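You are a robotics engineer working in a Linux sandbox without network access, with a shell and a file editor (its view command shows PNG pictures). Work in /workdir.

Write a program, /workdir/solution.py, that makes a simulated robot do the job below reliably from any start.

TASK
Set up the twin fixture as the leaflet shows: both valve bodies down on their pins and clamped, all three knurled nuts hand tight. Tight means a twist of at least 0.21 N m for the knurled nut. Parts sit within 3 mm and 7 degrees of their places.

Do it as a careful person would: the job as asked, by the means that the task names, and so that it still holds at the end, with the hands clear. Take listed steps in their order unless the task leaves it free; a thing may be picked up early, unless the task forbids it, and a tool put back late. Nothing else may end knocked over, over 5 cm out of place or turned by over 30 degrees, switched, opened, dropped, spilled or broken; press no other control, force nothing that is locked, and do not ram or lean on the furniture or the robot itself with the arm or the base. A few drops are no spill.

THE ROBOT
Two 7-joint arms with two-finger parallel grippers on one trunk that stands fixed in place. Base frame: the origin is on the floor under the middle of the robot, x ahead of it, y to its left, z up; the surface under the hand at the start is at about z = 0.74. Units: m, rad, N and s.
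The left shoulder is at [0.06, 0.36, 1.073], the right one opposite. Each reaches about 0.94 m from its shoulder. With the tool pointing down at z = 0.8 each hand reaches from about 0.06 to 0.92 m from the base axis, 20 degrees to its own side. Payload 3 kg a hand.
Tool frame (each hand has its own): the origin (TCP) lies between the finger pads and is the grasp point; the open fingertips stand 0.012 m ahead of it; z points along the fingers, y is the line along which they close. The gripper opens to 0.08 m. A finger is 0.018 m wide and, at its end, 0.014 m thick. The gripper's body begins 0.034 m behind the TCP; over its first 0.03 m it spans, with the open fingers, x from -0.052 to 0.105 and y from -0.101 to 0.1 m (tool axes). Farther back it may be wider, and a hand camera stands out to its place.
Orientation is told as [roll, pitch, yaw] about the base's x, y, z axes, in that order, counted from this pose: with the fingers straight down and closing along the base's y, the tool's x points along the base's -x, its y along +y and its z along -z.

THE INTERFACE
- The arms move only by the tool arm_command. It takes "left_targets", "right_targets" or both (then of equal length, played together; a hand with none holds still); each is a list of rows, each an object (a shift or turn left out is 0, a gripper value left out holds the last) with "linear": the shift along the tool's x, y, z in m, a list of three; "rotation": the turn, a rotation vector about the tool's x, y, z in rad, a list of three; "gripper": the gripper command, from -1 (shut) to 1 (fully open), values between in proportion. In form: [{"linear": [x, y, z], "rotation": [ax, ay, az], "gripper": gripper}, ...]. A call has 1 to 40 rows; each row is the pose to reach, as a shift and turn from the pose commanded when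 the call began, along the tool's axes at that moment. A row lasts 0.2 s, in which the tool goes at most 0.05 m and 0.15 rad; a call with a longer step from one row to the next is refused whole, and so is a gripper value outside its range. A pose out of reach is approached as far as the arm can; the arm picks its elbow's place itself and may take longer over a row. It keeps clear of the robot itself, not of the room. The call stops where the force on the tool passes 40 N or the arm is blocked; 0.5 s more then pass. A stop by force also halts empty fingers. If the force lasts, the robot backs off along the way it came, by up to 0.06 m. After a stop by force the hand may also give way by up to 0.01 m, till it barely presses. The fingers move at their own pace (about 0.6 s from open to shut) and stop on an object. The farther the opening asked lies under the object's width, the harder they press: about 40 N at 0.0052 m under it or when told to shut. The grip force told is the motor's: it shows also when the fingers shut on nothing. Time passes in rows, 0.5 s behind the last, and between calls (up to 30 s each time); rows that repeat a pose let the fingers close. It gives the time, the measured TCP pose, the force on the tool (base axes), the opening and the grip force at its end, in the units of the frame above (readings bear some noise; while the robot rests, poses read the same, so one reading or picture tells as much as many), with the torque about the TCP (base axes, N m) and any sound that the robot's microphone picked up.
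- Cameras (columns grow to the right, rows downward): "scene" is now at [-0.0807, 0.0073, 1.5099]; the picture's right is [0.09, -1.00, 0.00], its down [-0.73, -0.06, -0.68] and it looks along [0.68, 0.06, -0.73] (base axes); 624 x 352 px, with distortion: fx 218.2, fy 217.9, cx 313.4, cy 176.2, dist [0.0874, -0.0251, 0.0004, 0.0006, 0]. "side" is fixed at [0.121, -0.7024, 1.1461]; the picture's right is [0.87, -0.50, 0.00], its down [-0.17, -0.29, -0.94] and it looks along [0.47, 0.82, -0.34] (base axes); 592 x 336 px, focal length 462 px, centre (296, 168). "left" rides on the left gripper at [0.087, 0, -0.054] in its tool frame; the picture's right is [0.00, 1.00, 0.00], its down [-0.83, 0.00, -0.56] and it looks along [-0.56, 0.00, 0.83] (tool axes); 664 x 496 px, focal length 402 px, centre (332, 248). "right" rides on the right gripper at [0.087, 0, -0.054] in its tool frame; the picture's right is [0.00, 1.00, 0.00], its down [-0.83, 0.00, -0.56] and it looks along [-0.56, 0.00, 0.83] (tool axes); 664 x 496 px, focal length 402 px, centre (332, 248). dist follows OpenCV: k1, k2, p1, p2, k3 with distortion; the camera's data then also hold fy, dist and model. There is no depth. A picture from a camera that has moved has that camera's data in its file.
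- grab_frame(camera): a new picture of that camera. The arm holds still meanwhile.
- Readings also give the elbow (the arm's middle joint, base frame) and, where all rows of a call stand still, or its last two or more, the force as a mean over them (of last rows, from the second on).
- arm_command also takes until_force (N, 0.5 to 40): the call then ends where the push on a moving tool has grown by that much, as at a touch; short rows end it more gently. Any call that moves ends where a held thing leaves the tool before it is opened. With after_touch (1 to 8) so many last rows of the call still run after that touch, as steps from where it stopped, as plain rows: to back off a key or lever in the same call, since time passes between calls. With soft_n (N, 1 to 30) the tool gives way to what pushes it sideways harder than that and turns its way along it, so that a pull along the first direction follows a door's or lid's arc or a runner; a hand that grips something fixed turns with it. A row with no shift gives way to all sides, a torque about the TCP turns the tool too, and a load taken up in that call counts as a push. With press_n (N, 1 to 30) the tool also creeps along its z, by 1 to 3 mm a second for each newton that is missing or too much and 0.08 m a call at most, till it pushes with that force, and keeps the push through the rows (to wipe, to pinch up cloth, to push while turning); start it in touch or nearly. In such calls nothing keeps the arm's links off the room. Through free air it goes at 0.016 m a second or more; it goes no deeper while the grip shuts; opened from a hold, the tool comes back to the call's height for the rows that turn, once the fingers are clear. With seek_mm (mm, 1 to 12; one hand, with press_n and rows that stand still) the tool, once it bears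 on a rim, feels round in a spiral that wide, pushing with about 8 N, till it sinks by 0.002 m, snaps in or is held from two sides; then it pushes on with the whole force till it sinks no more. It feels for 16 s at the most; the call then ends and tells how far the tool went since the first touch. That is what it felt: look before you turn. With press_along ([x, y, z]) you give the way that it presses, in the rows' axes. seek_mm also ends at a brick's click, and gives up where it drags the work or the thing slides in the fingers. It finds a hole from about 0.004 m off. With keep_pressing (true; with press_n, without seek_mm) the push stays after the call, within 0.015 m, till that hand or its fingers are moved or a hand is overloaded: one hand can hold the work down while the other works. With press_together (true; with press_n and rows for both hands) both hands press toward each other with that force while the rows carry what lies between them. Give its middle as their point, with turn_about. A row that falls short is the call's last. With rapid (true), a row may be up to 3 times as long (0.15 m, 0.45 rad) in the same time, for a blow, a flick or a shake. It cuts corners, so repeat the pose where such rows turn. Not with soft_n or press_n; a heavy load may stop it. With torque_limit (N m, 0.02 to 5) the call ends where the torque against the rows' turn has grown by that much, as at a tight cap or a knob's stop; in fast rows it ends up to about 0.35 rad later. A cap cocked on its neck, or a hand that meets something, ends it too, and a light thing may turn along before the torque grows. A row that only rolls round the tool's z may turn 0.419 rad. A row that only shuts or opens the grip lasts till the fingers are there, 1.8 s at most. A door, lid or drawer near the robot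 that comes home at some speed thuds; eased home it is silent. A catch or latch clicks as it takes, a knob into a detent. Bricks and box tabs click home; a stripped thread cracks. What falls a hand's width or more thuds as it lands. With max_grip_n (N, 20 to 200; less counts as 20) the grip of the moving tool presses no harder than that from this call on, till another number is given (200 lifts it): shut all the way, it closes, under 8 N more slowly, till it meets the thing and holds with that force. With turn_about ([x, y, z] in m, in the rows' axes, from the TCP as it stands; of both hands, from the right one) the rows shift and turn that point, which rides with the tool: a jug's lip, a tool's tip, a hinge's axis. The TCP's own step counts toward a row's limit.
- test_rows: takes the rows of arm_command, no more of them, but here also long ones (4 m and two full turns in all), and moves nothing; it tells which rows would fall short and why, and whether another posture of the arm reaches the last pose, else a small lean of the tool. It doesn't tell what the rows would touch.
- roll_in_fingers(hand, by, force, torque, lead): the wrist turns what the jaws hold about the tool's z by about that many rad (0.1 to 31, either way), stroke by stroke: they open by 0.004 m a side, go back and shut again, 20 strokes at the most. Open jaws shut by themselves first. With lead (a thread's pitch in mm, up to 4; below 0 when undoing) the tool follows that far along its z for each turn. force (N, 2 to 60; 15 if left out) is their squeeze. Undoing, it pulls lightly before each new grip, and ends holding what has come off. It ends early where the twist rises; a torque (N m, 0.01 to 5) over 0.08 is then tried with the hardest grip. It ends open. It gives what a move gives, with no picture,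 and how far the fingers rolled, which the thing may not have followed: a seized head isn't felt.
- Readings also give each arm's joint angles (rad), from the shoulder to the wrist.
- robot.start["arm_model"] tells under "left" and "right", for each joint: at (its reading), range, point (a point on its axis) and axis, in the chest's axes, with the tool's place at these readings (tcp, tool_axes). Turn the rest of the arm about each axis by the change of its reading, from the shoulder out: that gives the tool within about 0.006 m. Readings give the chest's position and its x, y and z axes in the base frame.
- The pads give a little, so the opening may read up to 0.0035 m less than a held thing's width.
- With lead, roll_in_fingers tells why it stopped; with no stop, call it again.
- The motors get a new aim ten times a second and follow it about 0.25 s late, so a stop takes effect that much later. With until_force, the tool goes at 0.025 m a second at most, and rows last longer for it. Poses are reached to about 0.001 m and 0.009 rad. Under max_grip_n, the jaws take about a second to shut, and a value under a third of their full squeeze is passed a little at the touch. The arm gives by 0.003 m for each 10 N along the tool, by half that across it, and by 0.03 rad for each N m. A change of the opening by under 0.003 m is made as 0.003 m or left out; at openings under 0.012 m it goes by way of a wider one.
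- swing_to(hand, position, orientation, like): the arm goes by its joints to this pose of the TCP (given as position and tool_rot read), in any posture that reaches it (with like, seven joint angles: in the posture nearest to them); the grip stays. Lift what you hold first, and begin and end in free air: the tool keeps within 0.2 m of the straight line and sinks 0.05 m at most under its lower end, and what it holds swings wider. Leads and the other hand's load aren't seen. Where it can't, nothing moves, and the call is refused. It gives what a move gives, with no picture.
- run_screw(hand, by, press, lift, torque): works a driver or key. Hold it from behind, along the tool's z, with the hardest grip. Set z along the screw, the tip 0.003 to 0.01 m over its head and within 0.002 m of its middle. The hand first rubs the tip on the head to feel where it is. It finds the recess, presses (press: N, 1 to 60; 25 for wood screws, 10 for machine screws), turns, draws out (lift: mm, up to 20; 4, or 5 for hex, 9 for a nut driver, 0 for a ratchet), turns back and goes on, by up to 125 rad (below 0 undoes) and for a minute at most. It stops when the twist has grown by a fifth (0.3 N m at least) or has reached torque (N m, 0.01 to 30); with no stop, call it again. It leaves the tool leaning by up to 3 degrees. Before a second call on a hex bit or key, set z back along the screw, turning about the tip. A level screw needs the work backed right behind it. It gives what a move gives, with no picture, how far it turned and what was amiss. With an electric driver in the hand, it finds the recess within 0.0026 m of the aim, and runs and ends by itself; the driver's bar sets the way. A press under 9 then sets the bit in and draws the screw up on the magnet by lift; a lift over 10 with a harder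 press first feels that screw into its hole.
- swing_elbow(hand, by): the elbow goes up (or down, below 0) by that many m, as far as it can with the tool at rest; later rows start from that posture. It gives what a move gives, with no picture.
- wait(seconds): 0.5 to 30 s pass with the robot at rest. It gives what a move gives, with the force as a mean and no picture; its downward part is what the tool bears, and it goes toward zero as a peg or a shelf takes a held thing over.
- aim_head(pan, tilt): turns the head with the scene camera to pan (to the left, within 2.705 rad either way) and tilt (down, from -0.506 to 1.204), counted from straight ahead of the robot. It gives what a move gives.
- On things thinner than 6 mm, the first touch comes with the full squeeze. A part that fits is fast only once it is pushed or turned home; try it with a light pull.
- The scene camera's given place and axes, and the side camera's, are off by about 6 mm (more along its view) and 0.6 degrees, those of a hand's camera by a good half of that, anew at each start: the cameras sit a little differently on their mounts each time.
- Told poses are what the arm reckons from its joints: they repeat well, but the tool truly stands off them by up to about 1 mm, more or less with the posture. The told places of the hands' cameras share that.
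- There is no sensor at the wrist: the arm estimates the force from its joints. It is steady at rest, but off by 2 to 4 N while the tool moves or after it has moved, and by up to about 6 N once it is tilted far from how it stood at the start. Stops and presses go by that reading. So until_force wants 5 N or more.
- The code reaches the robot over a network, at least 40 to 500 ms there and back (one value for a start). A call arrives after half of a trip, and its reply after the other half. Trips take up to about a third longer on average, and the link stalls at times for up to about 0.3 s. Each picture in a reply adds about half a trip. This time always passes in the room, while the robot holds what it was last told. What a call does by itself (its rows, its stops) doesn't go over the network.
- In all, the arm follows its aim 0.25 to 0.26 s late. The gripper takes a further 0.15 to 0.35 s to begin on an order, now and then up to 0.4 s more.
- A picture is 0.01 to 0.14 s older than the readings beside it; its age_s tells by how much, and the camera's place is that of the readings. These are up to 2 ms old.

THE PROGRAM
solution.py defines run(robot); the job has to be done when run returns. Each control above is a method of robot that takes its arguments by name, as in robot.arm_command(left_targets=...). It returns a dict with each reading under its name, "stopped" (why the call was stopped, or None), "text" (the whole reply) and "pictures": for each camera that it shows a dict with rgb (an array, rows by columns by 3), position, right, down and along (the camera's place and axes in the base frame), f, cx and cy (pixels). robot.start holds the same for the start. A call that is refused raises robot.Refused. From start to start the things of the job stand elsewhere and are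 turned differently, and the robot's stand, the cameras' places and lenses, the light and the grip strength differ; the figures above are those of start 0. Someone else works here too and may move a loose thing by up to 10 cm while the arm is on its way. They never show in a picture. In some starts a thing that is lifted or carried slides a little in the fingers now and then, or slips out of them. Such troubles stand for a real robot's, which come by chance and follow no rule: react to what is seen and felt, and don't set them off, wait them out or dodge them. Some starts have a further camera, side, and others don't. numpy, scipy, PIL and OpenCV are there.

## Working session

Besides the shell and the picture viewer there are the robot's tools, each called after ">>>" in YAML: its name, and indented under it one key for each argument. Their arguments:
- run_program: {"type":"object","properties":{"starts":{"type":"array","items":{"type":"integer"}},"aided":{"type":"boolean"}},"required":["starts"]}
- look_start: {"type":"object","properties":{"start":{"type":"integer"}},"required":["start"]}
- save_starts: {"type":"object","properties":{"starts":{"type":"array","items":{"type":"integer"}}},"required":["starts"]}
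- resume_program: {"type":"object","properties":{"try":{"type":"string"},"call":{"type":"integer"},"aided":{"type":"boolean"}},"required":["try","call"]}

Start 0 reads:
clock: 0.0
left_position: [0.4835, 0.1779, 1.0581]
left_tool_rot: [0.0, 0.0, 0.0]
left_force: [0.0, 0.0, 0.0]
left_wrist_torque: [0.0, 0.0, 0.0]
left_width: 0.0799
left_finger_force: 0.1
left_joint angles: [0.272, -0.246, 0.129, 2.375, 0.037, 1.011, 0.377]
left_elbow: [0.0599, 0.3492, 1.3992]
right_position: [0.4888, -0.165, 1.016]
right_tool_rot: [0.0, 0.0, 0.0]
right_force: [0.0, 0.0, 0.0]
right_wrist_torque: [0.0, 0.0, 0.0]
right_width: 0.0799
right_finger_force: 0.1
right_joint angles: [0.328, -0.159, 0.098, 2.402, 0.019, 0.899, 0.412]
right_elbow: [0.0872, -0.3419, 1.3981]
chest position: [-0.0, 0.0, 1.073]
chest axes: [[1.0, -0.0002, 0.0], [0.0002, 1.0, 0.0], [0.0, 0.0, 1.0]]
head pan, tilt: [0.087, 0.822]
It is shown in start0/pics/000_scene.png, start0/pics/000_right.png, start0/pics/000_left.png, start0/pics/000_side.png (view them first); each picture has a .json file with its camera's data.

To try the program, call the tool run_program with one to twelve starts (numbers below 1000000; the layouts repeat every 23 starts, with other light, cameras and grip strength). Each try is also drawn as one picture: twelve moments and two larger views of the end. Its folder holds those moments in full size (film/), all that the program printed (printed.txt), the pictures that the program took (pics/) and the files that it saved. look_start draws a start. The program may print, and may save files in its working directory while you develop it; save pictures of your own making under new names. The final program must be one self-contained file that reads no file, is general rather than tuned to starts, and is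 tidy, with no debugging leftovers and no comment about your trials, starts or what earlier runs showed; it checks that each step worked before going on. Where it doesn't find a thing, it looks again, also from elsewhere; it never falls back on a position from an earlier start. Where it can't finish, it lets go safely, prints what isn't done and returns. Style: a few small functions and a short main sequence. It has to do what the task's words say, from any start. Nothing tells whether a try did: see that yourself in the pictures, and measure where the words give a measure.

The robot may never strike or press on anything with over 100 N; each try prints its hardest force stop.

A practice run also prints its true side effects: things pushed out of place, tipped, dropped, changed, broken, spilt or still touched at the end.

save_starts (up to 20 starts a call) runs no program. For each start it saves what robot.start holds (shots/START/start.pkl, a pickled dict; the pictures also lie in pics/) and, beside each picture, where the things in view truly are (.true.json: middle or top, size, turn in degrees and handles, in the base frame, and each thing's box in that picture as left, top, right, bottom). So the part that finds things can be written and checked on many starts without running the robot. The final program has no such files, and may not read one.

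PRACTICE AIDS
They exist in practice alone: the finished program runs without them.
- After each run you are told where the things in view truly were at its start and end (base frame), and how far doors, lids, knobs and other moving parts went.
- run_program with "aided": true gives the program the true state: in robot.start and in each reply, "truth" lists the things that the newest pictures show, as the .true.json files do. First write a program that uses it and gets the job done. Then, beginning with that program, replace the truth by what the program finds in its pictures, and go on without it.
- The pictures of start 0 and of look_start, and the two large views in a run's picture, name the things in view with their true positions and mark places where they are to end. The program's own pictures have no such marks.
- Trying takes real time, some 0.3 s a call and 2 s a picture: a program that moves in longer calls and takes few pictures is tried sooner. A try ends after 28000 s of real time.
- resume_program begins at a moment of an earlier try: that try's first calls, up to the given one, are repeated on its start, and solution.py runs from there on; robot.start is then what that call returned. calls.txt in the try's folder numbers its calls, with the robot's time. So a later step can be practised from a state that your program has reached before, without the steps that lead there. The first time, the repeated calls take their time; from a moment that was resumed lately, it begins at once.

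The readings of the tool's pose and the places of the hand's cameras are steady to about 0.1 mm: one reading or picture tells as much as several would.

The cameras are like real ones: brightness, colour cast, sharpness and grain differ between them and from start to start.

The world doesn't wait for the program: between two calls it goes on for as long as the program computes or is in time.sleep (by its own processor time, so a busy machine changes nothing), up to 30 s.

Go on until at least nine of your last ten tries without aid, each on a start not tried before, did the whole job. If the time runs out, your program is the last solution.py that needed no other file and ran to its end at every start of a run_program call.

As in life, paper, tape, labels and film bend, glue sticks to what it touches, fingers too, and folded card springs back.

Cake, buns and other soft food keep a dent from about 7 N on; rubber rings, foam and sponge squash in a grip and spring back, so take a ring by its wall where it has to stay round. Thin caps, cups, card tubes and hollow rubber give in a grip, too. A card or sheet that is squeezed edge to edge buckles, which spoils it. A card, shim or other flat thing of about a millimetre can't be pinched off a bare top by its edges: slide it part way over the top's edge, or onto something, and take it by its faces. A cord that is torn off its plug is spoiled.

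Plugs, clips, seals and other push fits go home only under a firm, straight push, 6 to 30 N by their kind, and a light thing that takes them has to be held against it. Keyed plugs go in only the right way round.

```bash
cd /workdir; ls -laR . | head -60; cat start0/pics/*.json; nproc; python3 -V
```

```text
.:
total 16
drwxr-xr-x  4 agent agent 4096 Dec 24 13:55 .
drwxr-xr-x 22 root  root  4096 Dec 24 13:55 ..
drwxr-xr-x  2 agent agent 4096 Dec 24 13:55 pics
drwxr-xr-x  3 agent agent 4096 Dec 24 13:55 start0

./pics:
total 8
drwxr-xr-x 2 agent agent 4096 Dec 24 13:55 .
drwxr-xr-x 4 agent agent 4096 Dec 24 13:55 ..

./start0:
total 12
drwxr-xr-x 3 agent agent 4096 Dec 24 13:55 .
drwxr-xr-x 4 agent agent 4096 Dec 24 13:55 ..
drwxr-xr-x 2 agent agent 4096 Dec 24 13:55 pics

./start0/pics:
total 1476
drwxr-xr-x 2 agent agent   4096 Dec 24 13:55 .
drwxr-xr-x 3 agent agent   4096 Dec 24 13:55 ..
-rw-r--r-- 1 agent agent    193 Jan  1  1970 000_left.json
-rw-r--r-- 1 agent agent 425084 Jan  1  1970 000_left.png
-rw-r--r-- 1 agent agent    197 Jan  1  1970 000_right.json
-rw-r--r-- 1 agent agent 427923 Jan  1  1970 000_right.png
-rw-r--r-- 1 agent agent    275 Jan  1  1970 000_scene.json
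-rw-r--r-- 1 agent agent 298111 Jan  1  1970 000_scene.png
-rw-r--r-- 1 agent agent    197 Jan  1  1970 000_side.json
-rw-r--r-- 1 agent agent 328666 Jan  1  1970 000_side.png
{"position": [0.3972, 0.1775, 1.1117], "right": [0.0, 1.0, -0.0004], "down": [0.8266, 0.0002, 0.5628], "along": [0.5628, -0.0003, -0.8266], "f": 401.5, "cx": 332.0, "cy": 248.0, "age_s": 0.018}{"position": [0.4015, -0.1652, 1.0698], "right": [0.0003, 1.0, -0.0007], "down": [0.8272, 0.0001, 0.5619], "along": [0.5619, -0.0007, -0.8272], "f": 401.5, "cx": 332.0, "cy": 248.0, "age_s": 0.027}{"position": [-0.0807, 0.0073, 1.5099], "right": [0.0869, -0.9962, 0.0], "down": [-0.7292, -0.0636, -0.6813], "along": [0.6787, 0.0592, -0.732], "f": 218.2, "cx": 313.4, "cy": 176.2, "fy": 217.9, "dist": [0.0874, -0.0251, 0.0004, 0.0006, 0], "model": "radial", "age_s": 0.02}{"position": [0.121, -0.7024, 1.1461], "right": [0.8675, -0.4974, 0.0], "down": [-0.168, -0.2931, -0.9412], "along": [0.4682, 0.8165, -0.3378], "f": 461.6, "cx": 296.0, "cy": 168.0, "age_s": 0.036}2
Python 3.13.15
```

View /workdir/start0/pics/000_scene.png

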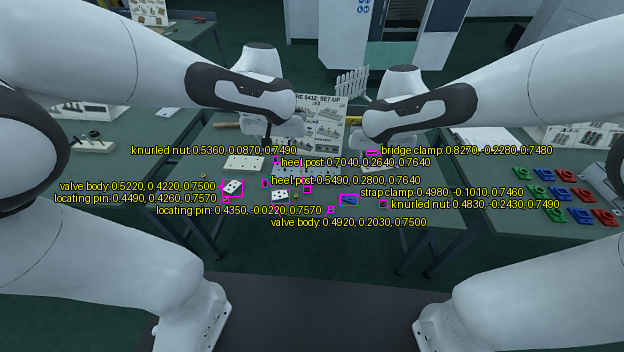

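View /workdir/start0/pics/000_right.png

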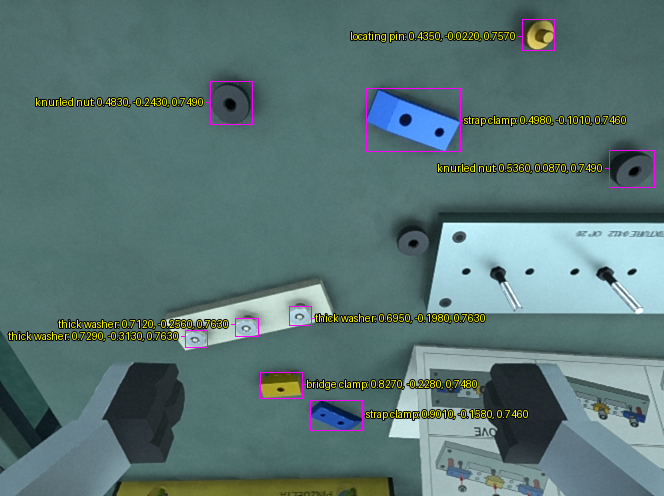

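View /workdir/start0/pics/000_left.png

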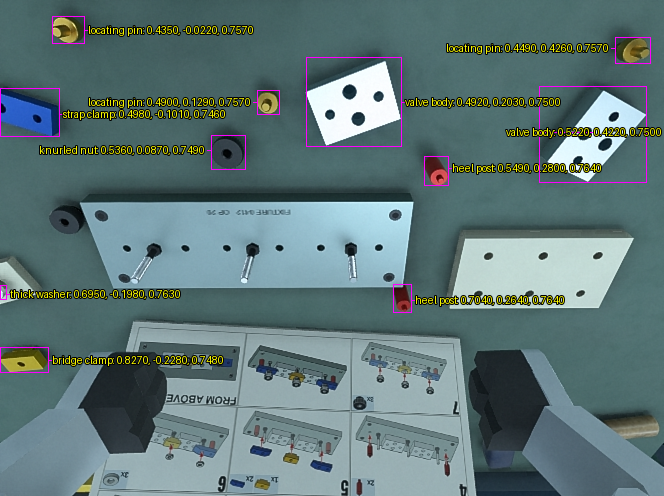

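View /workdir/start0/pics/000_side.png

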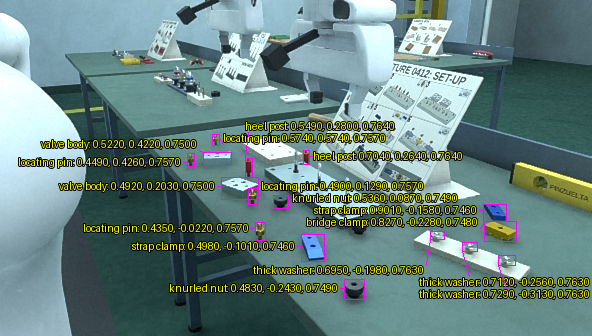

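>>> save_starts:
  starts: [0,1,2,3,4,5,6,7,8,9,10,11]

```text
shots/0: start.pkl, pics/000_scene.true.json, pics/000_right.true.json, pics/000_left.true.json, pics/000_side.true.json
shots/1: start.pkl, pics/000_scene.true.json, pics/000_right.true.json, pics/000_left.true.json, pics/000_side.true.json
shots/2: start.pkl, pics/000_scene.true.json, pics/000_right.true.json, pics/000_left.true.json, pics/000_side.true.json
shots/3: start.pkl, pics/000_scene.true.json, pics/000_right.true.json, pics/000_left.true.json, pics/000_side.true.json
shots/4: start.pkl, pics/000_scene.true.json, pics/000_right.true.json, pics/000_left.true.json, pics/000_side.true.json
shots/5: start.pkl, pics/000_scene.true.json, pics/000_right.true.json, pics/000_left.true.json, pics/000_side.true.json
shots/6: start.pkl, pics/000_scene.true.json, pics/000_right.true.json, pics/000_left.true.json, pics/000_side.true.json
shots/7: start.pkl, pics/000_scene.true.json, pics/000_right.true.json, pics/000_left.true.json, pics/000_side.true.json
shots/8: start.pkl, pics/000_scene.true.json, pics/000_right.true.json, pics/000_left.true.json, pics/000_side.true.json
shots/9: start.pkl, pics/000_scene.true.json, pics/000_right.true.json, pics/000_left.true.json, pics/000_side.true.json
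shots/10: start.pkl, pics/000_scene.true.json, pics/000_right.true.json, pics/000_left.true.json, pics/000_side.true.json
shots/11: start.pkl, pics/000_scene.true.json, pics/000_right.true.json, pics/000_left.true.json, pics/000_side.true.json
```

>>> look_start:
  start: 1

```text
clock: 0.0
left_position: [0.5536, 0.1694, 1.0118]
left_tool_rot: [0.0, 0.0, 0.0]
left_force: [0.0, 0.0, 0.0]
left_wrist_torque: [0.0, 0.0, 0.0]
left_width: 0.08
left_finger_force: 0.1
left_joint angles: [0.267, 0.014, 0.101, 2.215, -0.002, 0.913, 0.37]
left_elbow: [0.1411, 0.3289, 1.3881]
right_position: [0.5384, -0.2425, 1.0582]
right_tool_rot: [0.0, 0.0, 0.0]
right_force: [0.0, 0.0, 0.0]
right_wrist_torque: [0.0, 0.0, 0.0]
right_width: 0.08
right_finger_force: 0.1
right_joint angles: [0.15, -0.148, 0.089, 2.274, 0.016, 1.016, 0.229]
right_elbow: [0.0931, -0.348, 1.398]
chest position: [-0.0, -0.0002, 1.0729]
chest axes: [[1.0, -0.0002, 0.0], [0.0002, 1.0, 0.0], [0.0, 0.0, 1.0]]
head pan, tilt: [0.03, 0.812]
pictures: runs/002_start1/pics/000_scene.png, runs/002_start1/pics/000_right.png, runs/002_start1/pics/000_left.png, runs/002_start1/pics/000_side.png
```

```bash
cd /workdir; ls shots/0 shots/0/pics; for c in scene right left side; do echo $c; cat shots/0/pics/000_$c.true.json; echo; done; python3 -c "
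import pickle
d=pickle.load(open('shots/0/start.pkl','rb'))
for k,v in d.items():
    if k!='pictures': print(k,repr(v))
print({k:list(v.keys()) for k,v in d['pictures'].items()})
"
```

```text
shots/0:
pics
start.pkl

shots/0/pics:
000_left.json
000_left.png
000_left.true.json
000_right.json
000_right.png
000_right.true.json
000_scene.json
000_scene.png
000_scene.true.json
000_side.json
000_side.png
000_side.true.json
scene
{"time_s": 0.0, "things": [{"name": "locating pin", "centre": [0.449, 0.426, 0.757], "size": [0.018, 0.018, 0.034], "yaw": -53.0, "tilt": 0, "foot_top_z": [0.74, 0.774], "box": [223, 197, 228, 202]}, {"name": "locating pin", "centre": [0.574, 0.574, 0.757], "size": [0.018, 0.018, 0.034], "yaw": -28.0, "tilt": 0, "foot_top_z": [0.74, 0.774]}, {"name": "locating pin", "centre": [0.435, -0.022, 0.757], "size": [0.018, 0.018, 0.034], "yaw": 67.0, "tilt": 0, "foot_top_z": [0.74, 0.774], "box": [328, 206, 333, 212]}, {"name": "locating pin", "centre": [0.49, 0.129, 0.757], "size": [0.018, 0.018, 0.034], "yaw": 22.0, "tilt": 0, "foot_top_z": [0.74, 0.774]}, {"name": "heel post", "centre": [0.549, 0.28, 0.764], "size": [0.016, 0.016, 0.049], "yaw": 95.0, "tilt": 0, "foot_top_z": [0.74, 0.789], "box": [262, 179, 267, 187]}, {"name": "valve body", "centre": [0.522, 0.422, 0.75], "size": [0.07, 0.05, 0.02], "yaw": 156.0, "tilt": 0, "foot_top_z": [0.74, 0.76], "box": [222, 179, 242, 196]}, {"name": "strap clamp", "centre": [0.901, -0.158, 0.746], "size": [0.07, 0.026, 0.012], "yaw": 54.0, "tilt": 0, "foot_top_z": [0.74, 0.752]}, {"name": "heel post", "centre": [0.704, 0.264, 0.764], "size": [0.016, 0.016, 0.049], "yaw": 153.0, "tilt": 0, "foot_top_z": [0.74, 0.789], "box": [273, 156, 277, 162]}, {"name": "valve body", "centre": [0.492, 0.203, 0.75], "size": [0.07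, 0.05, 0.02], "yaw": 110.0, "tilt": 0, "foot_top_z": [0.74, 0.76], "box": [271, 189, 289, 203]}, {"name": "strap clamp", "centre": [0.498, -0.101, 0.746], "size": [0.07, 0.026, 0.012], "yaw": -109.0, "tilt": 0, "foot_top_z": [0.74, 0.752], "box": [340, 194, 357, 205]}, {"name": "bridge clamp", "centre": [0.827, -0.228, 0.748], "size": [0.048, 0.026, 0.017], "yaw": -83.0, "tilt": 0, "foot_top_z": [0.74, 0.757], "box": [366, 150, 377, 154]}, {"name": "thick washer", "centre": [0.695, -0.198, 0.763], "size": [0.023, 0.023, 0.005], "yaw": -73.0, "tilt": 0, "foot_top_z": [0.761, 0.766]}, {"name": "thick washer", "centre": [0.712, -0.256, 0.763], "size": [0.023, 0.023, 0.005], "yaw": -73.0, "tilt": 0, "foot_top_z": [0.761, 0.766]}, {"name": "thick washer", "centre": [0.729, -0.313, 0.763], "size": [0.023, 0.023, 0.005], "yaw": -73.0, "tilt": 0, "foot_top_z": [0.761, 0.766]}, {"name": "knurled nut", "centre": [0.536, 0.087, 0.749], "size": [0.03, 0.03, 0.019], "yaw": 170.0, "tilt": 0, "foot_top_z": [0.74, 0.759], "box": [303, 186, 310, 192]}, {"name": "knurled nut", "centre": [0.483, -0.243, 0.749], "size": [0.03, 0.03, 0.019], "yaw": 94.0, "tilt": 0, "foot_top_z": [0.74, 0.759], "box": [379, 200, 387, 207]}]}
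right
{"time_s": 0.0, "things": [{"name": "locating pin", "centre": [0.449, 0.426, 0.757], "size": [0.018, 0.018, 0.034], "yaw": -53.0, "tilt": 0, "foot_top_z": [0.74, 0.774]}, {"name": "locating pin", "centre": [0.574, 0.574, 0.757], "size": [0.018, 0.018, 0.034], "yaw": -28.0, "tilt": 0, "foot_top_z": [0.74, 0.774]}, {"name": "locating pin", "centre": [0.435, -0.022, 0.757], "size": [0.018, 0.018, 0.034], "yaw": 67.0, "tilt": 0, "foot_top_z": [0.74, 0.774], "box": [522, 19, 554, 50]}, {"name": "locating pin", "centre": [0.49, 0.129, 0.757], "size": [0.018, 0.018, 0.034], "yaw": 22.0, "tilt": 0, "foot_top_z": [0.74, 0.774]}, {"name": "heel post", "centre": [0.549, 0.28, 0.764], "size": [0.016, 0.016, 0.049], "yaw": 95.0, "tilt": 0, "foot_top_z": [0.74, 0.789]}, {"name": "valve body", "centre": [0.522, 0.422, 0.75], "size": [0.07, 0.05, 0.02], "yaw": 156.0, "tilt": 0, "foot_top_z": [0.74, 0.76]}, {"name": "strap clamp", "centre": [0.901, -0.158, 0.746], "size": [0.07, 0.026, 0.012], "yaw": 54.0, "tilt": 0, "foot_top_z": [0.74, 0.752], "box": [310, 400, 362, 430]}, {"name": "heel post", "centre": [0.704, 0.264, 0.764], "size": [0.016, 0.016, 0.049], "yaw": 153.0, "tilt": 0, "foot_top_z": [0.74, 0.789]}, {"name": "valve body", "centre": [0.492, 0.203, 0.75], "size": [0.07, 0.05, 0.02], "yaw": 110.0, "tilt": 0, "foot_top_z": [0.74, 0.76]}, {"name": "strap clamp", "centre": [0.498, -0.101, 0.746], "size": [0.07, 0.026, 0.012], "yaw": -109.0, "tilt": 0, "foot_top_z": [0.74, 0.752], "box": [366, 88, 460, 151]}, {"name": "bridge clamp", "centre": [0.827, -0.228, 0.748], "size": [0.048, 0.026, 0.017], "yaw": -83.0, "tilt": 0, "foot_top_z": [0.74, 0.757], "box": [260, 372, 302, 398]}, {"name": "thick washer", "centre": [0.695, -0.198, 0.763], "size": [0.023, 0.023, 0.005], "yaw":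 -73.0, "tilt": 0, "foot_top_z": [0.761, 0.766], "box": [289, 306, 311, 325]}, {"name": "thick washer", "centre": [0.712, -0.256, 0.763], "size": [0.023, 0.023, 0.005], "yaw": -73.0, "tilt": 0, "foot_top_z": [0.761, 0.766], "box": [235, 318, 258, 336]}, {"name": "thick washer", "centre": [0.729, -0.313, 0.763], "size": [0.023, 0.023, 0.005], "yaw": -73.0, "tilt": 0, "foot_top_z": [0.761, 0.766], "box": [185, 330, 207, 347]}, {"name": "knurled nut", "centre": [0.536, 0.087, 0.749], "size": [0.03, 0.03, 0.019], "yaw": 170.0, "tilt": 0, "foot_top_z": [0.74, 0.759], "box": [609, 150, 654, 187]}, {"name": "knurled nut", "centre": [0.483, -0.243, 0.749], "size": [0.03, 0.03, 0.019], "yaw": 94.0, "tilt": 0, "foot_top_z": [0.74, 0.759], "box": [210, 81, 252, 124]}]}
left
{"time_s": 0.0, "things": [{"name": "locating pin", "centre": [0.449, 0.426, 0.757], "size": [0.018, 0.018, 0.034], "yaw": -53.0, "tilt": 0, "foot_top_z": [0.74, 0.774], "box": [615, 37, 650, 63]}, {"name": "locating pin", "centre": [0.574, 0.574, 0.757], "size": [0.018, 0.018, 0.034], "yaw": -28.0, "tilt": 0, "foot_top_z": [0.74, 0.774]}, {"name": "locating pin", "centre": [0.435, -0.022, 0.757], "size": [0.018, 0.018, 0.034], "yaw": 67.0, "tilt": 0, "foot_top_z": [0.74, 0.774], "box": [52, 16, 84, 43]}, {"name": "locating pin", "centre": [0.49, 0.129, 0.757], "size": [0.018, 0.018, 0.034], "yaw": 22.0, "tilt": 0, "foot_top_z": [0.74, 0.774], "box": [257, 90, 279, 114]}, {"name": "heel post", "centre": [0.549, 0.28, 0.764], "size": [0.016, 0.016, 0.049], "yaw": 95.0, "tilt": 0, "foot_top_z": [0.74, 0.789], "box": [424, 156, 448, 185]}, {"name": "valve body", "centre": [0.522, 0.422, 0.75], "size": [0.07, 0.05, 0.02], "yaw": 156.0, "tilt": 0, "foot_top_z": [0.74, 0.76], "box": [539, 86, 646, 182]}, {"name": "strap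 clamp", "centre": [0.901, -0.158, 0.746], "size": [0.07, 0.026, 0.012], "yaw": 54.0, "tilt": 0, "foot_top_z": [0.74, 0.752]}, {"name": "heel post", "centre": [0.704, 0.264, 0.764], "size": [0.016, 0.016, 0.049], "yaw": 153.0, "tilt": 0, "foot_top_z": [0.74, 0.789], "box": [393, 284, 411, 312]}, {"name": "valve body", "centre": [0.492, 0.203, 0.75], "size": [0.07, 0.05, 0.02], "yaw": 110.0, "tilt": 0, "foot_top_z": [0.74, 0.76], "box": [306, 57, 401, 146]}, {"name": "strap clamp", "centre": [0.498, -0.101, 0.746], "size": [0.07, 0.026, 0.012], "yaw": -109.0, "tilt": 0, "foot_top_z": [0.74, 0.752], "box": [0, 88, 59, 136]}, {"name": "bridge clamp", "centre": [0.827, -0.228, 0.748], "size": [0.048, 0.026, 0.017], "yaw": -83.0, "tilt": 0, "foot_top_z": [0.74, 0.757], "box": [0, 347, 48, 372]}, {"name": "thick washer", "centre": [0.695, -0.198, 0.763], "size": [0.023, 0.023, 0.005], "yaw": -73.0, "tilt": 0, "foot_top_z": [0.761, 0.766], "box": [0, 285, 6, 299]}, {"name": "thick washer", "centre": [0.712, -0.256, 0.763], "size": [0.023, 0.023, 0.005], "yaw": -73.0, "tilt": 0, "foot_top_z": [0.761, 0.766]}, {"name": "thick washer", "centre": [0.729, -0.313, 0.763], "size": [0.023, 0.023, 0.005], "yaw": -73.0, "tilt": 0, "foot_top_z": [0.761, 0.766]}, {"name": "knurled nut", "centre": [0.536, 0.087, 0.749], "size": [0.03, 0.03, 0.019], "yaw": 170.0, "tilt": 0, "foot_top_z": [0.74, 0.759], "box": [211, 135, 245, 169]}, {"name": "knurled nut", "centre": [0.483, -0.243, 0.749], "size": [0.03, 0.03, 0.019], "yaw": 94.0, "tilt": 0, "foot_top_z": [0.74, 0.759]}]}
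side
{"time_s": 0.0, "things": [{"name": "locating pin", "centre": [0.449, 0.426, 0.757], "size": [0.018, 0.018, 0.034], "yaw": -53.0, "tilt": 0, "foot_top_z": [0.74, 0.774], "box": [187, 153, 194, 166]}, {"name": "locating pin", "centre": [0.574, 0.574, 0.757], "size": [0.018, 0.018, 0.034], "yaw": -28.0, "tilt": 0, "foot_top_z": [0.74, 0.774], "box": [212, 134, 219, 145]}, {"name": "locating pin", "centre": [0.435, -0.022, 0.757], "size": [0.018, 0.018, 0.034], "yaw": 67.0, "tilt": 0, "foot_top_z": [0.74, 0.774], "box": [255, 222, 265, 240]}, {"name": "locating pin", "centre": [0.49, 0.129, 0.757], "size": [0.018, 0.018, 0.034], "yaw": 22.0, "tilt": 0, "foot_top_z": [0.74, 0.774], "box": [248, 188, 257, 204]}, {"name": "heel post", "centre": [0.549, 0.28, 0.764], "size": [0.016, 0.016, 0.049], "yaw": 95.0, "tilt": 0, "foot_top_z": [0.74, 0.789], "box": [245, 158, 252, 177]}, {"name": "valve body", "centre": [0.522, 0.422, 0.75], "size": [0.07, 0.05, 0.02], "yaw": 156.0, "tilt": 0, "foot_top_z": [0.74, 0.76], "box": [203, 152, 231, 165]}, {"name": "strap clamp", "centre": [0.901, -0.158, 0.746], "size": [0.07, 0.026, 0.012], "yaw": 54.0, "tilt": 0, "foot_top_z": [0.74, 0.752], "box": [483, 204, 506, 221]}, {"name": "heel post", "centre": [0.704, 0.264, 0.764], "size": [0.016, 0.016, 0.049], "yaw": 153.0, "tilt": 0, "foot_top_z": [0.74, 0.789], "box": [303, 150, 309, 164]}, {"name": "valve body", "centre": [0.492, 0.203, 0.75], "size": [0.07, 0.05, 0.02], "yaw": 110.0, "tilt": 0, "foot_top_z": [0.74, 0.76], "box": [221, 177, 258, 199]}, {"name": "strap clamp", "centre": [0.498, -0.101, 0.746], "size": [0.07, 0.026, 0.012], "yaw": -109.0, "tilt": 0, "foot_top_z": [0.74, 0.752], "box": [301, 234, 324, 261]}, {"name": "bridge clamp", "centre": [0.827, -0.228, 0.748], "size":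 [0.048, 0.026, 0.017], "yaw": -83.0, "tilt": 0, "foot_top_z": [0.74, 0.757], "box": [484, 221, 516, 241]}, {"name": "thick washer", "centre": [0.695, -0.198, 0.763], "size": [0.023, 0.023, 0.005], "yaw": -73.0, "tilt": 0, "foot_top_z": [0.761, 0.766], "box": [430, 231, 444, 239]}, {"name": "thick washer", "centre": [0.712, -0.256, 0.763], "size": [0.023, 0.023, 0.005], "yaw": -73.0, "tilt": 0, "foot_top_z": [0.761, 0.766], "box": [462, 242, 477, 251]}, {"name": "thick washer", "centre": [0.729, -0.313, 0.763], "size": [0.023, 0.023, 0.005], "yaw": -73.0, "tilt": 0, "foot_top_z": [0.761, 0.766], "box": [498, 255, 515, 265]}, {"name": "knurled nut", "centre": [0.536, 0.087, 0.749], "size": [0.03, 0.03, 0.019], "yaw": 170.0, "tilt": 0, "foot_top_z": [0.74, 0.759], "box": [273, 195, 288, 208]}, {"name": "knurled nut", "centre": [0.483, -0.243, 0.749], "size": [0.03, 0.03, 0.019], "yaw": 94.0, "tilt": 0, "foot_top_z": [0.74, 0.759], "box": [344, 279, 364, 299]}]}
stopped None
text 'clock: 0.0\nleft_position: [0.4835, 0.1779, 1.0581]\nleft_tool_rot: [0.0, 0.0, 0.0]\nleft_force: [0.0, 0.0, 0.0]\nleft_wrist_torque: [0.0, 0.0, 0.0]\nleft_width: 0.0799\nleft_finger_force: 0.1\nleft_joint angles: [0.272, -0.246, 0.129, 2.375, 0.037, 1.011, 0.377]\nleft_elbow: [0.0599, 0.3492, 1.3992]\nright_position: [0.4888, -0.165, 1.016]\nright_tool_rot: [0.0, 0.0, 0.0]\nright_force: [0.0, 0.0, 0.0]\nright_wrist_torque: [0.0, 0.0, 0.0]\nright_width: 0.0799\nright_finger_force: 0.1\nright_joint angles: [0.328, -0.159, 0.098, 2.402, 0.019, 0.899, 0.412]\nright_elbow: [0.0872, -0.3419, 1.3981]\nchest position: [-0.0, 0.0, 1.073]\nchest axes: [[1.0, -0.0002, 0.0], [0.0002, 1.0, 0.0], [0.0, 0.0, 1.0]]\nhead pan, tilt: [0.087, 0.822]'
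clock 0.0
left_position [0.4835, 0.1779, 1.0581]
left_tool_rot [0.0, 0.0, 0.0]
left_force [0.0, 0.0, 0.0]
left_wrist_torque [0.0, 0.0, 0.0]
left_width 0.0799
left_finger_force 0.1
left_joint angles [0.272, -0.246, 0.129, 2.375, 0.037, 1.011, 0.377]
left_elbow [0.0599, 0.3492, 1.3992]
right_position [0.4888, -0.165, 1.016]
right_tool_rot [0.0, 0.0, 0.0]
right_force [0.0, 0.0, 0.0]
right_wrist_torque [0.0, 0.0, 0.0]
right_width 0.0799
right_finger_force 0.1
right_joint angles [0.328, -0.159, 0.098, 2.402, 0.019, 0.899, 0.412]
right_elbow [0.0872, -0.3419, 1.3981]
chest position [-0.0, 0.0, 1.073]
chest axes [[1.0, -0.0002, 0.0], [0.0002, 1.0, 0.0], [0.0, 0.0, 1.0]]
head pan, tilt [0.087, 0.822]
arm_model {'left': {'at': [0.27175, -0.24574, 0.12898, 2.37557, 0.037, 1.00967, 0.37734], 'range': [[-2.86234, 2.86234], [-1.72788, 1.72788], [-2.86234, 2.86234], [0.10472, 3.03687], [-2.86234, 2.86234], [-0.57596, 3.12414], [-3.64774, 2.07694]], 'point': [[0.06, 0.36, 0.0], [0.06, 0.36, 0.0], [-0.0141, 0.3806, 0.3065], [0.0595, 0.3491, 0.3264], [0.4015, 0.2103, 0.192], [0.4015, 0.2103, 0.192], [0.4833, 0.1779, 0.0851]], 'axis': [[0.0, 0.0, -1.0], [0.2684, 0.9633, 0.0], [0.2344, -0.0653, -0.9699], [0.3864, 0.9218, 0.0313], [-0.7873, 0.312, 0.5317], [0.3684, 0.9297, 0.0], [-0.0004, 0.0001, 1.0]], 'slides': [False, False, False, False, False, False, False], 'tcp': [0.4834, 0.1779, -0.0149], 'tool_axes': [[-1.0, 0.0001, -0.0004], [0.0001, 1.0, -0.0001], [0.0004, -0.0001, -1.0]]}, 'right': {'at': [0.32795, -0.15882, 0.09791, 2.40227, 0.0199, 0.89815, 0.4126], 'range': [[-2.86234, 2.86234], [-1.72788, 1.72788], [-2.86234, 2.86234], [0.10472, 3.03687], [-2.86234, 2.86234], [-0.57596, 3.12414], [-3.64774, 2.07694]], 'point': [[0.06, -0.36, 0.0], [0.06, -0.36, 0.0], [0.0127, -0.3761, 0.312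], [0.0868, -0.3423, 0.325], [0.4083, -0.1999, 0.15], [0.4083, -0.1999, 0.15], [0.4889, -0.1647, 0.043]], 'axis': [[0.0, 0.0, 1.0], [-0.3221, 0.9467, 0.0], [-0.1497, -0.0509, 0.9874], [-0.412, 0.9111, -0.0155], [0.7162, 0.3133, -0.6236], [-0.4007, 0.9162, 0.0001], [-0.0007, -0.0002, -1.0]], 'slides': [False, False, False, False, False, False, False], 'tcp': [0.4888, -0.1647, -0.057], 'tool_axes': [[-1.0, 0.0003, 0.0007], [0.0003, 1.0, -0.0002], [-0.0007, -0.0002, -1.0]]}}
{'scene': ['position', 'right', 'down', 'along', 'f', 'cx', 'cy', 'fy', 'dist', 'model', 'age_s', 'rgb'], 'right': ['position', 'right', 'down', 'along', 'f', 'cx', 'cy', 'age_s', 'rgb'], 'left': ['position', 'right', 'down', 'along', 'f', 'cx', 'cy', 'age_s', 'rgb'], 'side': ['position', 'right', 'down', 'along', 'f', 'cx', 'cy', 'age_s', 'rgb']}
```

View /workdir/shots/0/pics/000_left.png

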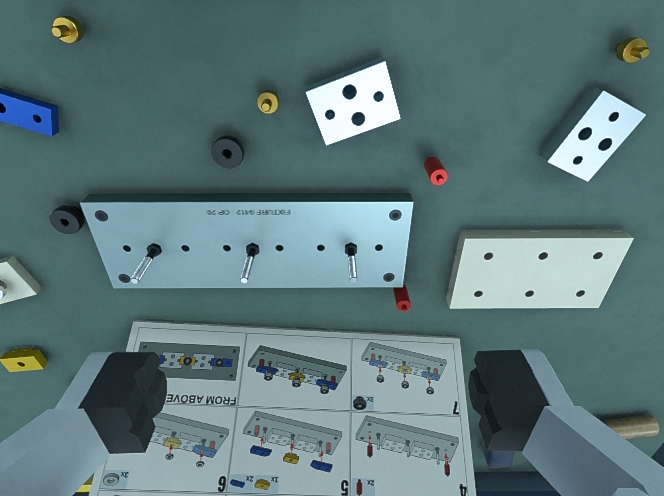

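>>> save_starts:
  starts: [12,13,14,15,16,17,18,19,20,21,22]

```text
shots/12: start.pkl, pics/000_scene.true.json, pics/000_right.true.json, pics/000_left.true.json, pics/000_side.true.json
shots/13: start.pkl, pics/000_scene.true.json, pics/000_right.true.json, pics/000_left.true.json, pics/000_side.true.json
shots/14: start.pkl, pics/000_scene.true.json, pics/000_right.true.json, pics/000_left.true.json, pics/000_side.true.json
shots/15: start.pkl, pics/000_scene.true.json, pics/000_right.true.json, pics/000_left.true.json, pics/000_side.true.json
shots/16: start.pkl, pics/000_scene.true.json, pics/000_right.true.json, pics/000_left.true.json, pics/000_side.true.json
shots/17: start.pkl, pics/000_scene.true.json, pics/000_right.true.json, pics/000_left.true.json, pics/000_side.true.json
shots/18: start.pkl, pics/000_scene.true.json, pics/000_right.true.json, pics/000_left.true.json, pics/000_side.true.json
shots/19: start.pkl, pics/000_scene.true.json, pics/000_right.true.json, pics/000_left.true.json, pics/000_side.true.json
shots/20: start.pkl, pics/000_scene.true.json, pics/000_right.true.json, pics/000_left.true.json, pics/000_side.true.json
shots/21: start.pkl, pics/000_scene.true.json, pics/000_right.true.json, pics/000_left.true.json, pics/000_side.true.json
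shots/22: start.pkl, pics/000_scene.true.json, pics/000_right.true.json, pics/000_left.true.json, pics/000_side.true.json
```

```bash
cd /workdir; mkdir -p tmp; cat > mont.py <<'E'
import cv2,numpy as np,sys
for g in range(0,23,4):
    rows=[]
    for s in range(g,min(g+4,23)):
        ims=[cv2.imread(f'shots/{s}/pics/000_{c}.png') for c in ('left','right')]
        ims=[cv2.rotate(i,cv2.ROTATE_180) for i in ims]
        im=np.hstack(ims)
        cv2.putText(im,str(s),(10,40),0,1.2,(0,255,255),2)
        rows.append(im)
    cv2.imwrite(f'tmp/m{g}.png',np.vstack(rows))
E
python3 mont.py; ls shots/*/pics/*side.png | wc -l
```

```text
23
```

View /workdir/tmp/m0.png

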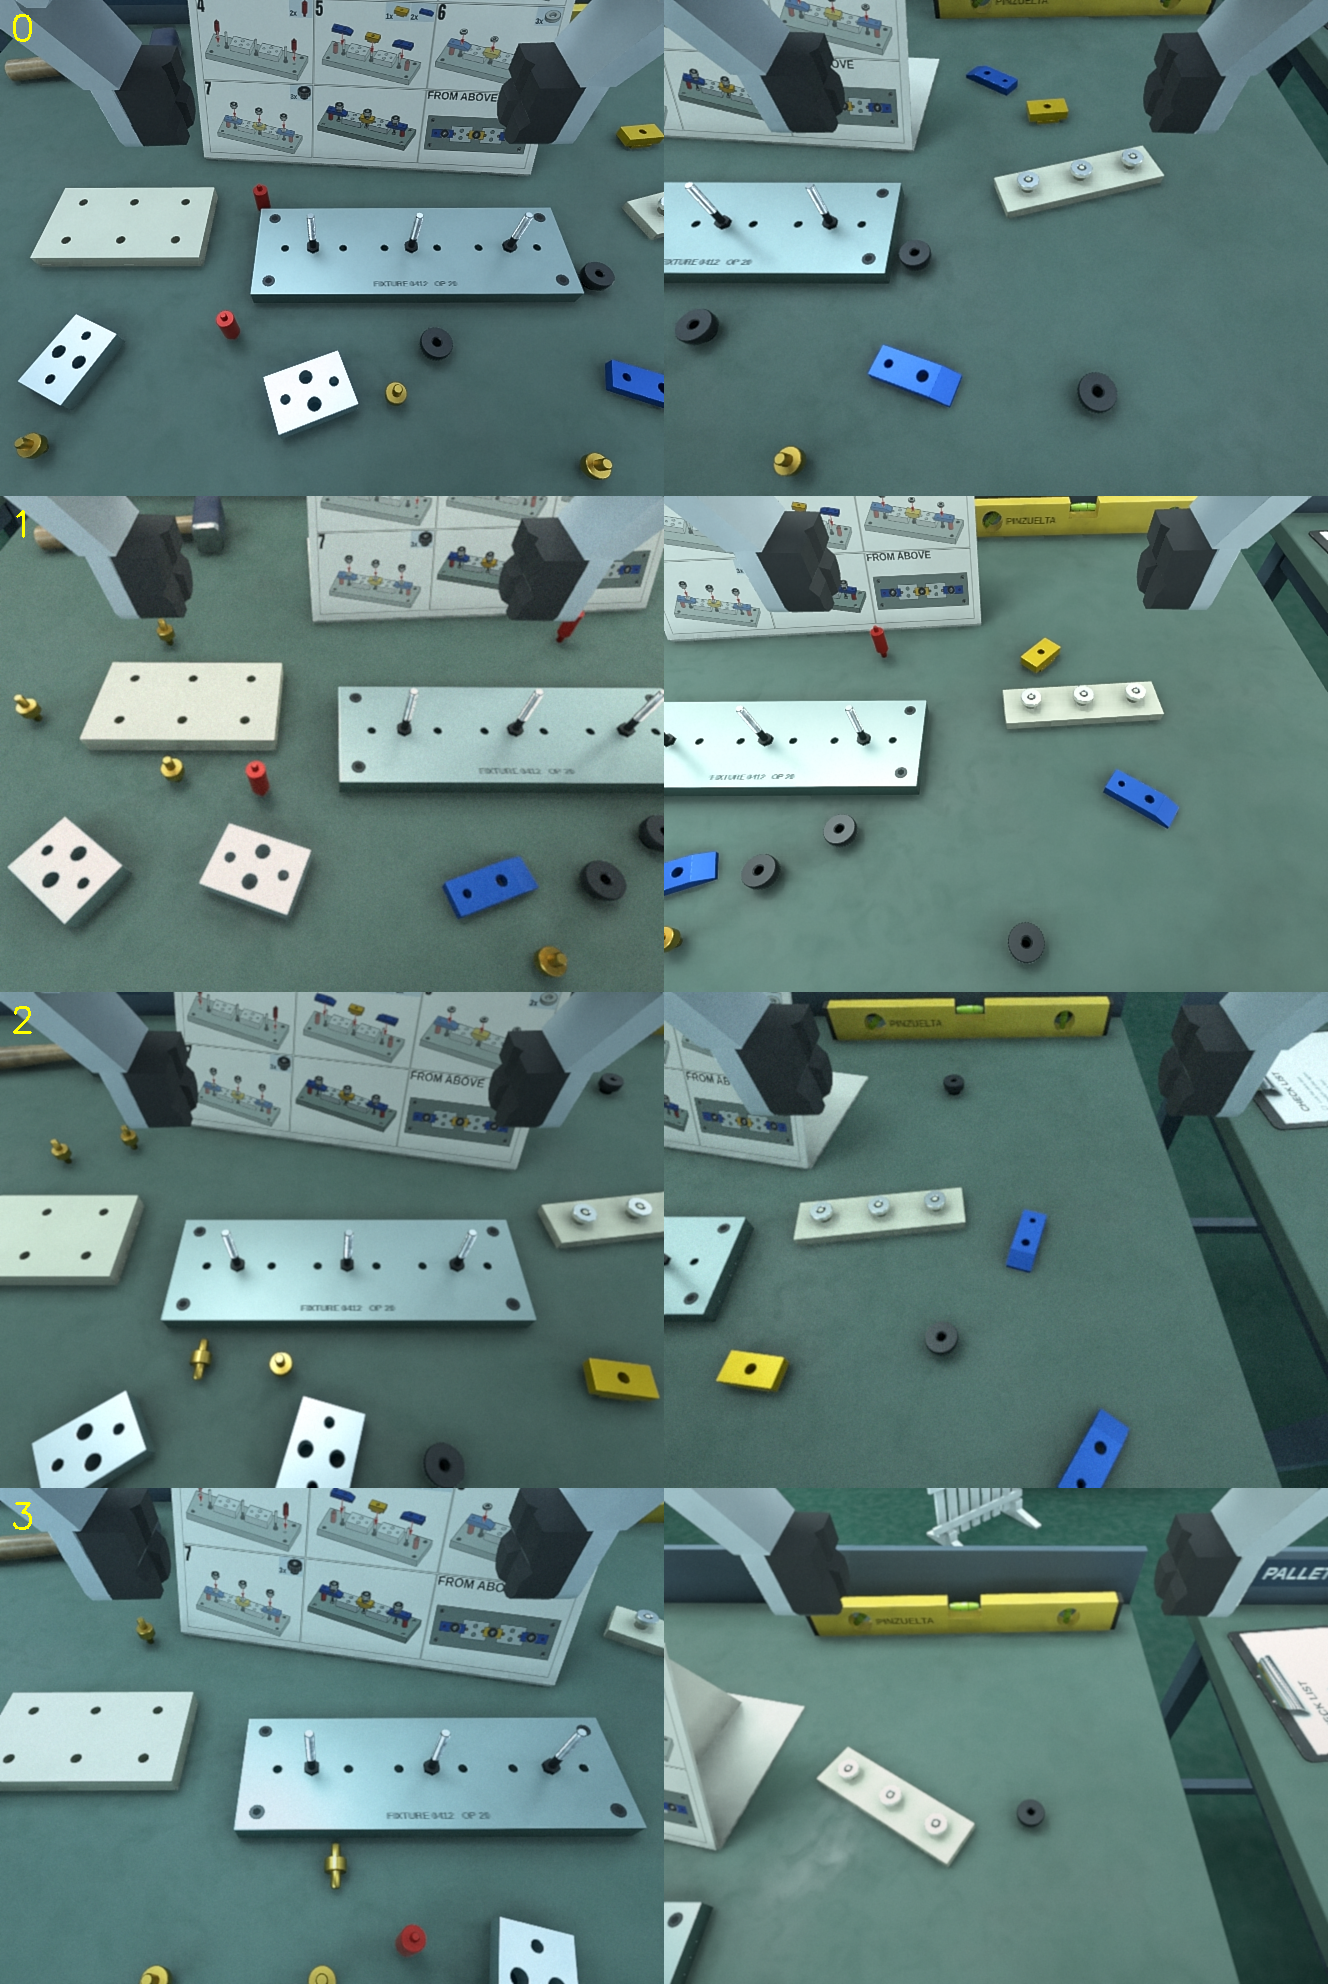

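```bash
cd /workdir; cat > tab.py <<'E'
import json,glob
for s in range(23):
    things={}
    for c in ('scene','left','right','side'):
        for t in json.load(open(f'shots/{s}/pics/000_{c}.true.json'))['things']:
            things[(t['name'],tuple(t['centre']))]=t
    print('== ',s,len(things))
    out=[]
    for k,t in sorted(things.items()):
        if t['name']=='thick washer': 
            out.append(f"W({t['centre'][0]:.2f},{t['centre'][1]:.2f})"); continue
        ex={k:v for k,v in t.items() if k not in('name','centre','size','yaw','tilt','foot_top_z','box')}
        out.append(f"{t['name'].split()[0][:3]}({t['centre'][0]:.2f},{t['centre'][1]:.2f}"+(f" T{t['tilt']} z{t['foot_top_z']}" if t['tilt'] else '')+(str(ex) if ex else '')+")")
    print(' '.join(out))
E
python3 tab.py
```

```text
==  0 16
bri(0.83,-0.23) hee(0.55,0.28) hee(0.70,0.26) knu(0.48,-0.24) knu(0.54,0.09) loc(0.43,-0.02) loc(0.45,0.43) loc(0.49,0.13) loc(0.57,0.57) str(0.50,-0.10) str(0.90,-0.16) W(0.69,-0.20) W(0.71,-0.26) W(0.73,-0.31) val(0.49,0.20) val(0.52,0.42)
==  1 16
bri(0.83,-0.30) hee(0.63,0.23) hee(0.84,-0.10) knu(0.55,-0.04) knu(0.59,-0.10) loc(0.50,0.02) loc(0.65,0.31) loc(0.72,0.47) loc(0.83,0.36) str(0.55,0.05) str(0.63,-0.39) W(0.74,-0.28) W(0.75,-0.34) W(0.75,-0.40) val(0.56,0.23) val(0.56,0.37)
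==  2 16
bri(0.49,-0.27) hee(0.47,0.38) hee(0.54,0.42) knu(0.42,-0.12) knu(0.51,-0.43) loc(0.50,0.01) loc(0.50,0.08 T90 z[0.738, 0.759]) loc(0.75,0.28) loc(0.77,0.21) str(0.42,-0.56) str(0.62,-0.51) W(0.65,-0.30) W(0.66,-0.35) W(0.67,-0.41) val(0.43,-0.03) val(0.43,0.14)
==  3 16
bri(0.51,-0.14) hee(0.45,0.23) hee(0.54,0.62) knu(0.44,-0.27) knu(0.73,-0.27) loc(0.43,0.29) loc(0.43,0.40) loc(0.51,0.28 T90 z[0.736, 0.761]) loc(0.77,0.50) str(0.43,0.00) str(0.54,-0.04) W(0.72,-0.17) W(0.75,-0.12) W(0.78,-0.07) val(0.43,0.15) val(0.45,0.66)
==  4 16
bri(0.45,-0.42) hee(0.49,0.08) hee(0.52,0.46) knu(0.55,-0.33) knu(0.67,-0.17) loc(0.53,0.28) loc(0.72,0.11 T90 z[0.736, 0.761]) loc(0.74,0.14) loc(0.76,0.04) str(0.60,-0.26) str(0.80,-0.42) W(0.78,-0.32) W(0.79,-0.26) W(0.81,-0.20) val(0.46,0.42) val(0.51,0.21)
==  5 16
bri(0.53,0.04) hee(0.47,0.26) hee(0.48,0.08) knu(0.52,-0.10) knu(0.82,-0.39) loc(0.44,0.30) loc(0.49,0.03) loc(0.57,0.40) loc(0.85,0.40) str(0.54,-0.30) str(0.55,-0.43) W(0.78,-0.20) W(0.81,-0.25) W(0.83,-0.30) val(0.49,0.52) val(0.76,0.53)
==  6 16
bri(0.52,-0.14) hee(0.45,0.44) hee(0.54,0.36 T90 z[0.737, 0.759]) knu(0.56,-0.26) knu(0.66,-0.24) loc(0.44,0.11) loc(0.55,-0.02 T90 z[0.736, 0.761]) loc(0.74,0.33) loc(0.79,0.21) str(0.46,-0.07) str(0.50,-0.35) W(0.74,-0.41) W(0.76,-0.35) W(0.78,-0.29) val(0.49,0.25) val(0.75,0.03)
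==  7 16
bri(0.60,-0.37) hee(0.78,0.18) hee(0.78,0.50) knu(0.51,-0.01) knu(0.55,-0.22) loc(0.52,0.51) loc(0.54,0.16 T90 z[0.736, 0.761]) loc(0.56,0.44) loc(0.77,0.30) str(0.55,-0.09) str(0.68,-0.19) W(0.76,0.01) W(0.76,-0.04) W(0.76,-0.10) val(0.49,0.34) val(0.57,0.64)
==  8 16
bri(0.53,-0.16) hee(0.71,-0.00) hee(0.73,0.13) knu(0.49,0.12) knu(0.55,-0.28) loc(0.41,0.07) loc(0.46,-0.06) loc(0.59,0.52) loc(0.72,0.22) str(0.43,-0.28) str(0.54,-0.42) W(0.63,-0.28) W(0.66,-0.24) W(0.70,-0.19) val(0.46,0.25) val(0.51,0.41)
==  9 16
bri(0.85,-0.41) hee(0.48,0.25) hee(0.52,0.16) knu(0.57,-0.27) knu(0.78,0.07) loc(0.60,0.20) loc(0.77,0.48) loc(0.82,0.30) loc(0.85,0.38) str(0.52,-0.37) str(0.56,0.09) W(0.76,-0.17) W(0.79,-0.22) W(0.82,-0.28) val(0.54,0.46) val(0.79,0.20)
==  10 16
bri(0.44,-0.39) hee(0.36,0.02) hee(0.38,0.49) knu(0.39,-0.10) knu(0.66,-0.01) loc(0.45,0.14 T90 z[0.738, 0.759]) loc(0.51,0.49) loc(0.60,0.50) loc(0.71,0.31) str(0.50,-0.27) str(0.68,-0.42) W(0.61,-0.34) W(0.63,-0.29) W(0.65,-0.23) val(0.40,0.19) val(0.41,0.32)
==  11 16
bri(0.50,0.13) hee(0.80,0.44) hee(0.80,0.22) knu(0.60,-0.32) knu(0.75,-0.24) loc(0.55,0.44) loc(0.64,0.34 T90 z[0.738, 0.759]) loc(0.71,0.30) loc(0.79,0.01) str(0.53,-0.08) str(0.59,-0.17) W(0.82,-0.27) W(0.83,-0.21) W(0.84,-0.15) val(0.57,0.20) val(0.79,0.14)
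==  12 16
bri(0.35,-0.09) hee(0.65,0.01) hee(0.68,0.33) knu(0.42,-0.03) knu(0.43,0.03) loc(0.47,0.17) loc(0.65,0.17) loc(0.72,0.34) loc(0.76,0.47) str(0.36,-0.22) str(0.49,-0.20) W(0.64,-0.34) W(0.65,-0.28) W(0.66,-0.22) val(0.36,0.22) val(0.36,0.40)
==  13 16
bri(0.70,-0.14) hee(0.46,0.18) hee(0.56,0.23) knu(0.72,-0.23) knu(0.85,-0.39) loc(0.43,0.21) loc(0.66,0.21 T90 z[0.738, 0.759]) loc(0.69,0.08) loc(0.71,0.25) str(0.43,-0.02) str(0.48,-0.21) W(0.63,-0.32) W(0.64,-0.38) W(0.65,-0.43) val(0.45,0.08) val(0.48,0.34)
==  14 16
bri(0.61,-0.08) hee(0.77,0.53) hee(0.89,0.58) knu(0.54,-0.07) knu(0.75,-0.23) loc(0.50,0.39) loc(0.76,0.17) loc(0.76,0.34) loc(0.77,0.59) str(0.48,0.11) str(0.81,-0.19) W(0.67,-0.19) W(0.67,-0.13) W(0.67,-0.07) val(0.45,0.54) val(0.52,0.26)
==  15 16
bri(0.67,-0.48) hee(0.45,0.53) hee(0.54,0.23) knu(0.50,-0.17) knu(0.74,-0.30) loc(0.41,0.14) loc(0.41,0.09) loc(0.68,0.50) loc(0.71,0.20) str(0.42,-0.02) str(0.48,0.07) W(0.66,-0.19) W(0.69,-0.14) W(0.72,-0.09) val(0.48,0.36) val(0.76,0.35)
==  16 16
bri(0.58,-0.11) hee(0.56,0.17) hee(0.83,0.39) knu(0.80,-0.52) knu(0.85,-0.11) loc(0.60,0.04) loc(0.64,0.11) loc(0.70,0.23) loc(0.95,0.30) str(0.61,-0.34) str(0.68,-0.30) W(0.82,-0.40) W(0.83,-0.34) W(0.84,-0.28) val(0.59,-0.02) val(0.63,0.38)
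==  17 16
bri(0.57,-0.39) hee(0.59,0.07) hee(0.61,-0.06) knu(0.55,-0.10) knu(0.63,-0.35) loc(0.61,0.44) loc(0.83,0.02) loc(0.86,0.13) loc(0.88,0.37) str(0.61,-0.20) str(0.71,-0.54) W(0.75,-0.43) W(0.79,-0.38) W(0.82,-0.33) val(0.60,0.30) val(0.63,0.15)
==  18 16
bri(0.45,-0.23) hee(0.77,0.43) hee(0.86,0.24) knu(0.57,-0.21) knu(0.76,-0.12) loc(0.47,0.17) loc(0.60,0.44) loc(0.74,0.34) loc(0.76,0.10) str(0.44,-0.37) str(0.55,-0.33) W(0.65,-0.26) W(0.67,-0.32) W(0.69,-0.38) val(0.47,0.09) val(0.75,-0.03)
==  19 16
bri(0.52,0.05) hee(0.67,0.59) hee(0.82,0.35) knu(0.58,0.04) knu(0.63,-0.17) loc(0.47,0.42) loc(0.59,0.45) loc(0.63,0.49) loc(0.78,0.05) str(0.53,-0.26) str(0.78,-0.08) W(0.79,-0.18) W(0.80,-0.24) W(0.81,-0.30) val(0.53,0.15) val(0.58,0.25)
==  20 16
bri(0.75,-0.03) hee(0.46,0.28) hee(0.53,0.12) knu(0.50,-0.39) knu(0.63,-0.30) loc(0.59,0.34) loc(0.63,0.44) loc(0.75,0.19) loc(0.76,0.06) str(0.49,-0.31) str(0.52,-0.04) W(0.79,-0.36) W(0.80,-0.30) W(0.82,-0.24) val(0.46,0.03) val(0.47,0.21)
==  21 16
bri(0.79,-0.53) hee(0.57,0.41) hee(0.70,0.17) knu(0.59,-0.18) knu(0.76,-0.27) loc(0.58,-0.08) loc(0.61,0.14) loc(0.83,-0.11) loc(0.87,0.09) str(0.61,-0.25) str(0.64,-0.38) W(0.84,-0.24) W(0.84,-0.30) W(0.85,-0.36) val(0.58,0.01) val(0.62,0.32)
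==  22 16
bri(0.41,-0.29) hee(0.47,0.00) hee(0.53,0.10) knu(0.59,-0.21) knu(0.71,-0.09) loc(0.48,0.37) loc(0.51,0.22) loc(0.53,0.17) loc(0.82,0.26) str(0.53,-0.44) str(0.70,-0.46) W(0.66,-0.37) W(0.66,-0.31) W(0.66,-0.25) val(0.47,0.08) val(0.47,0.29)
```

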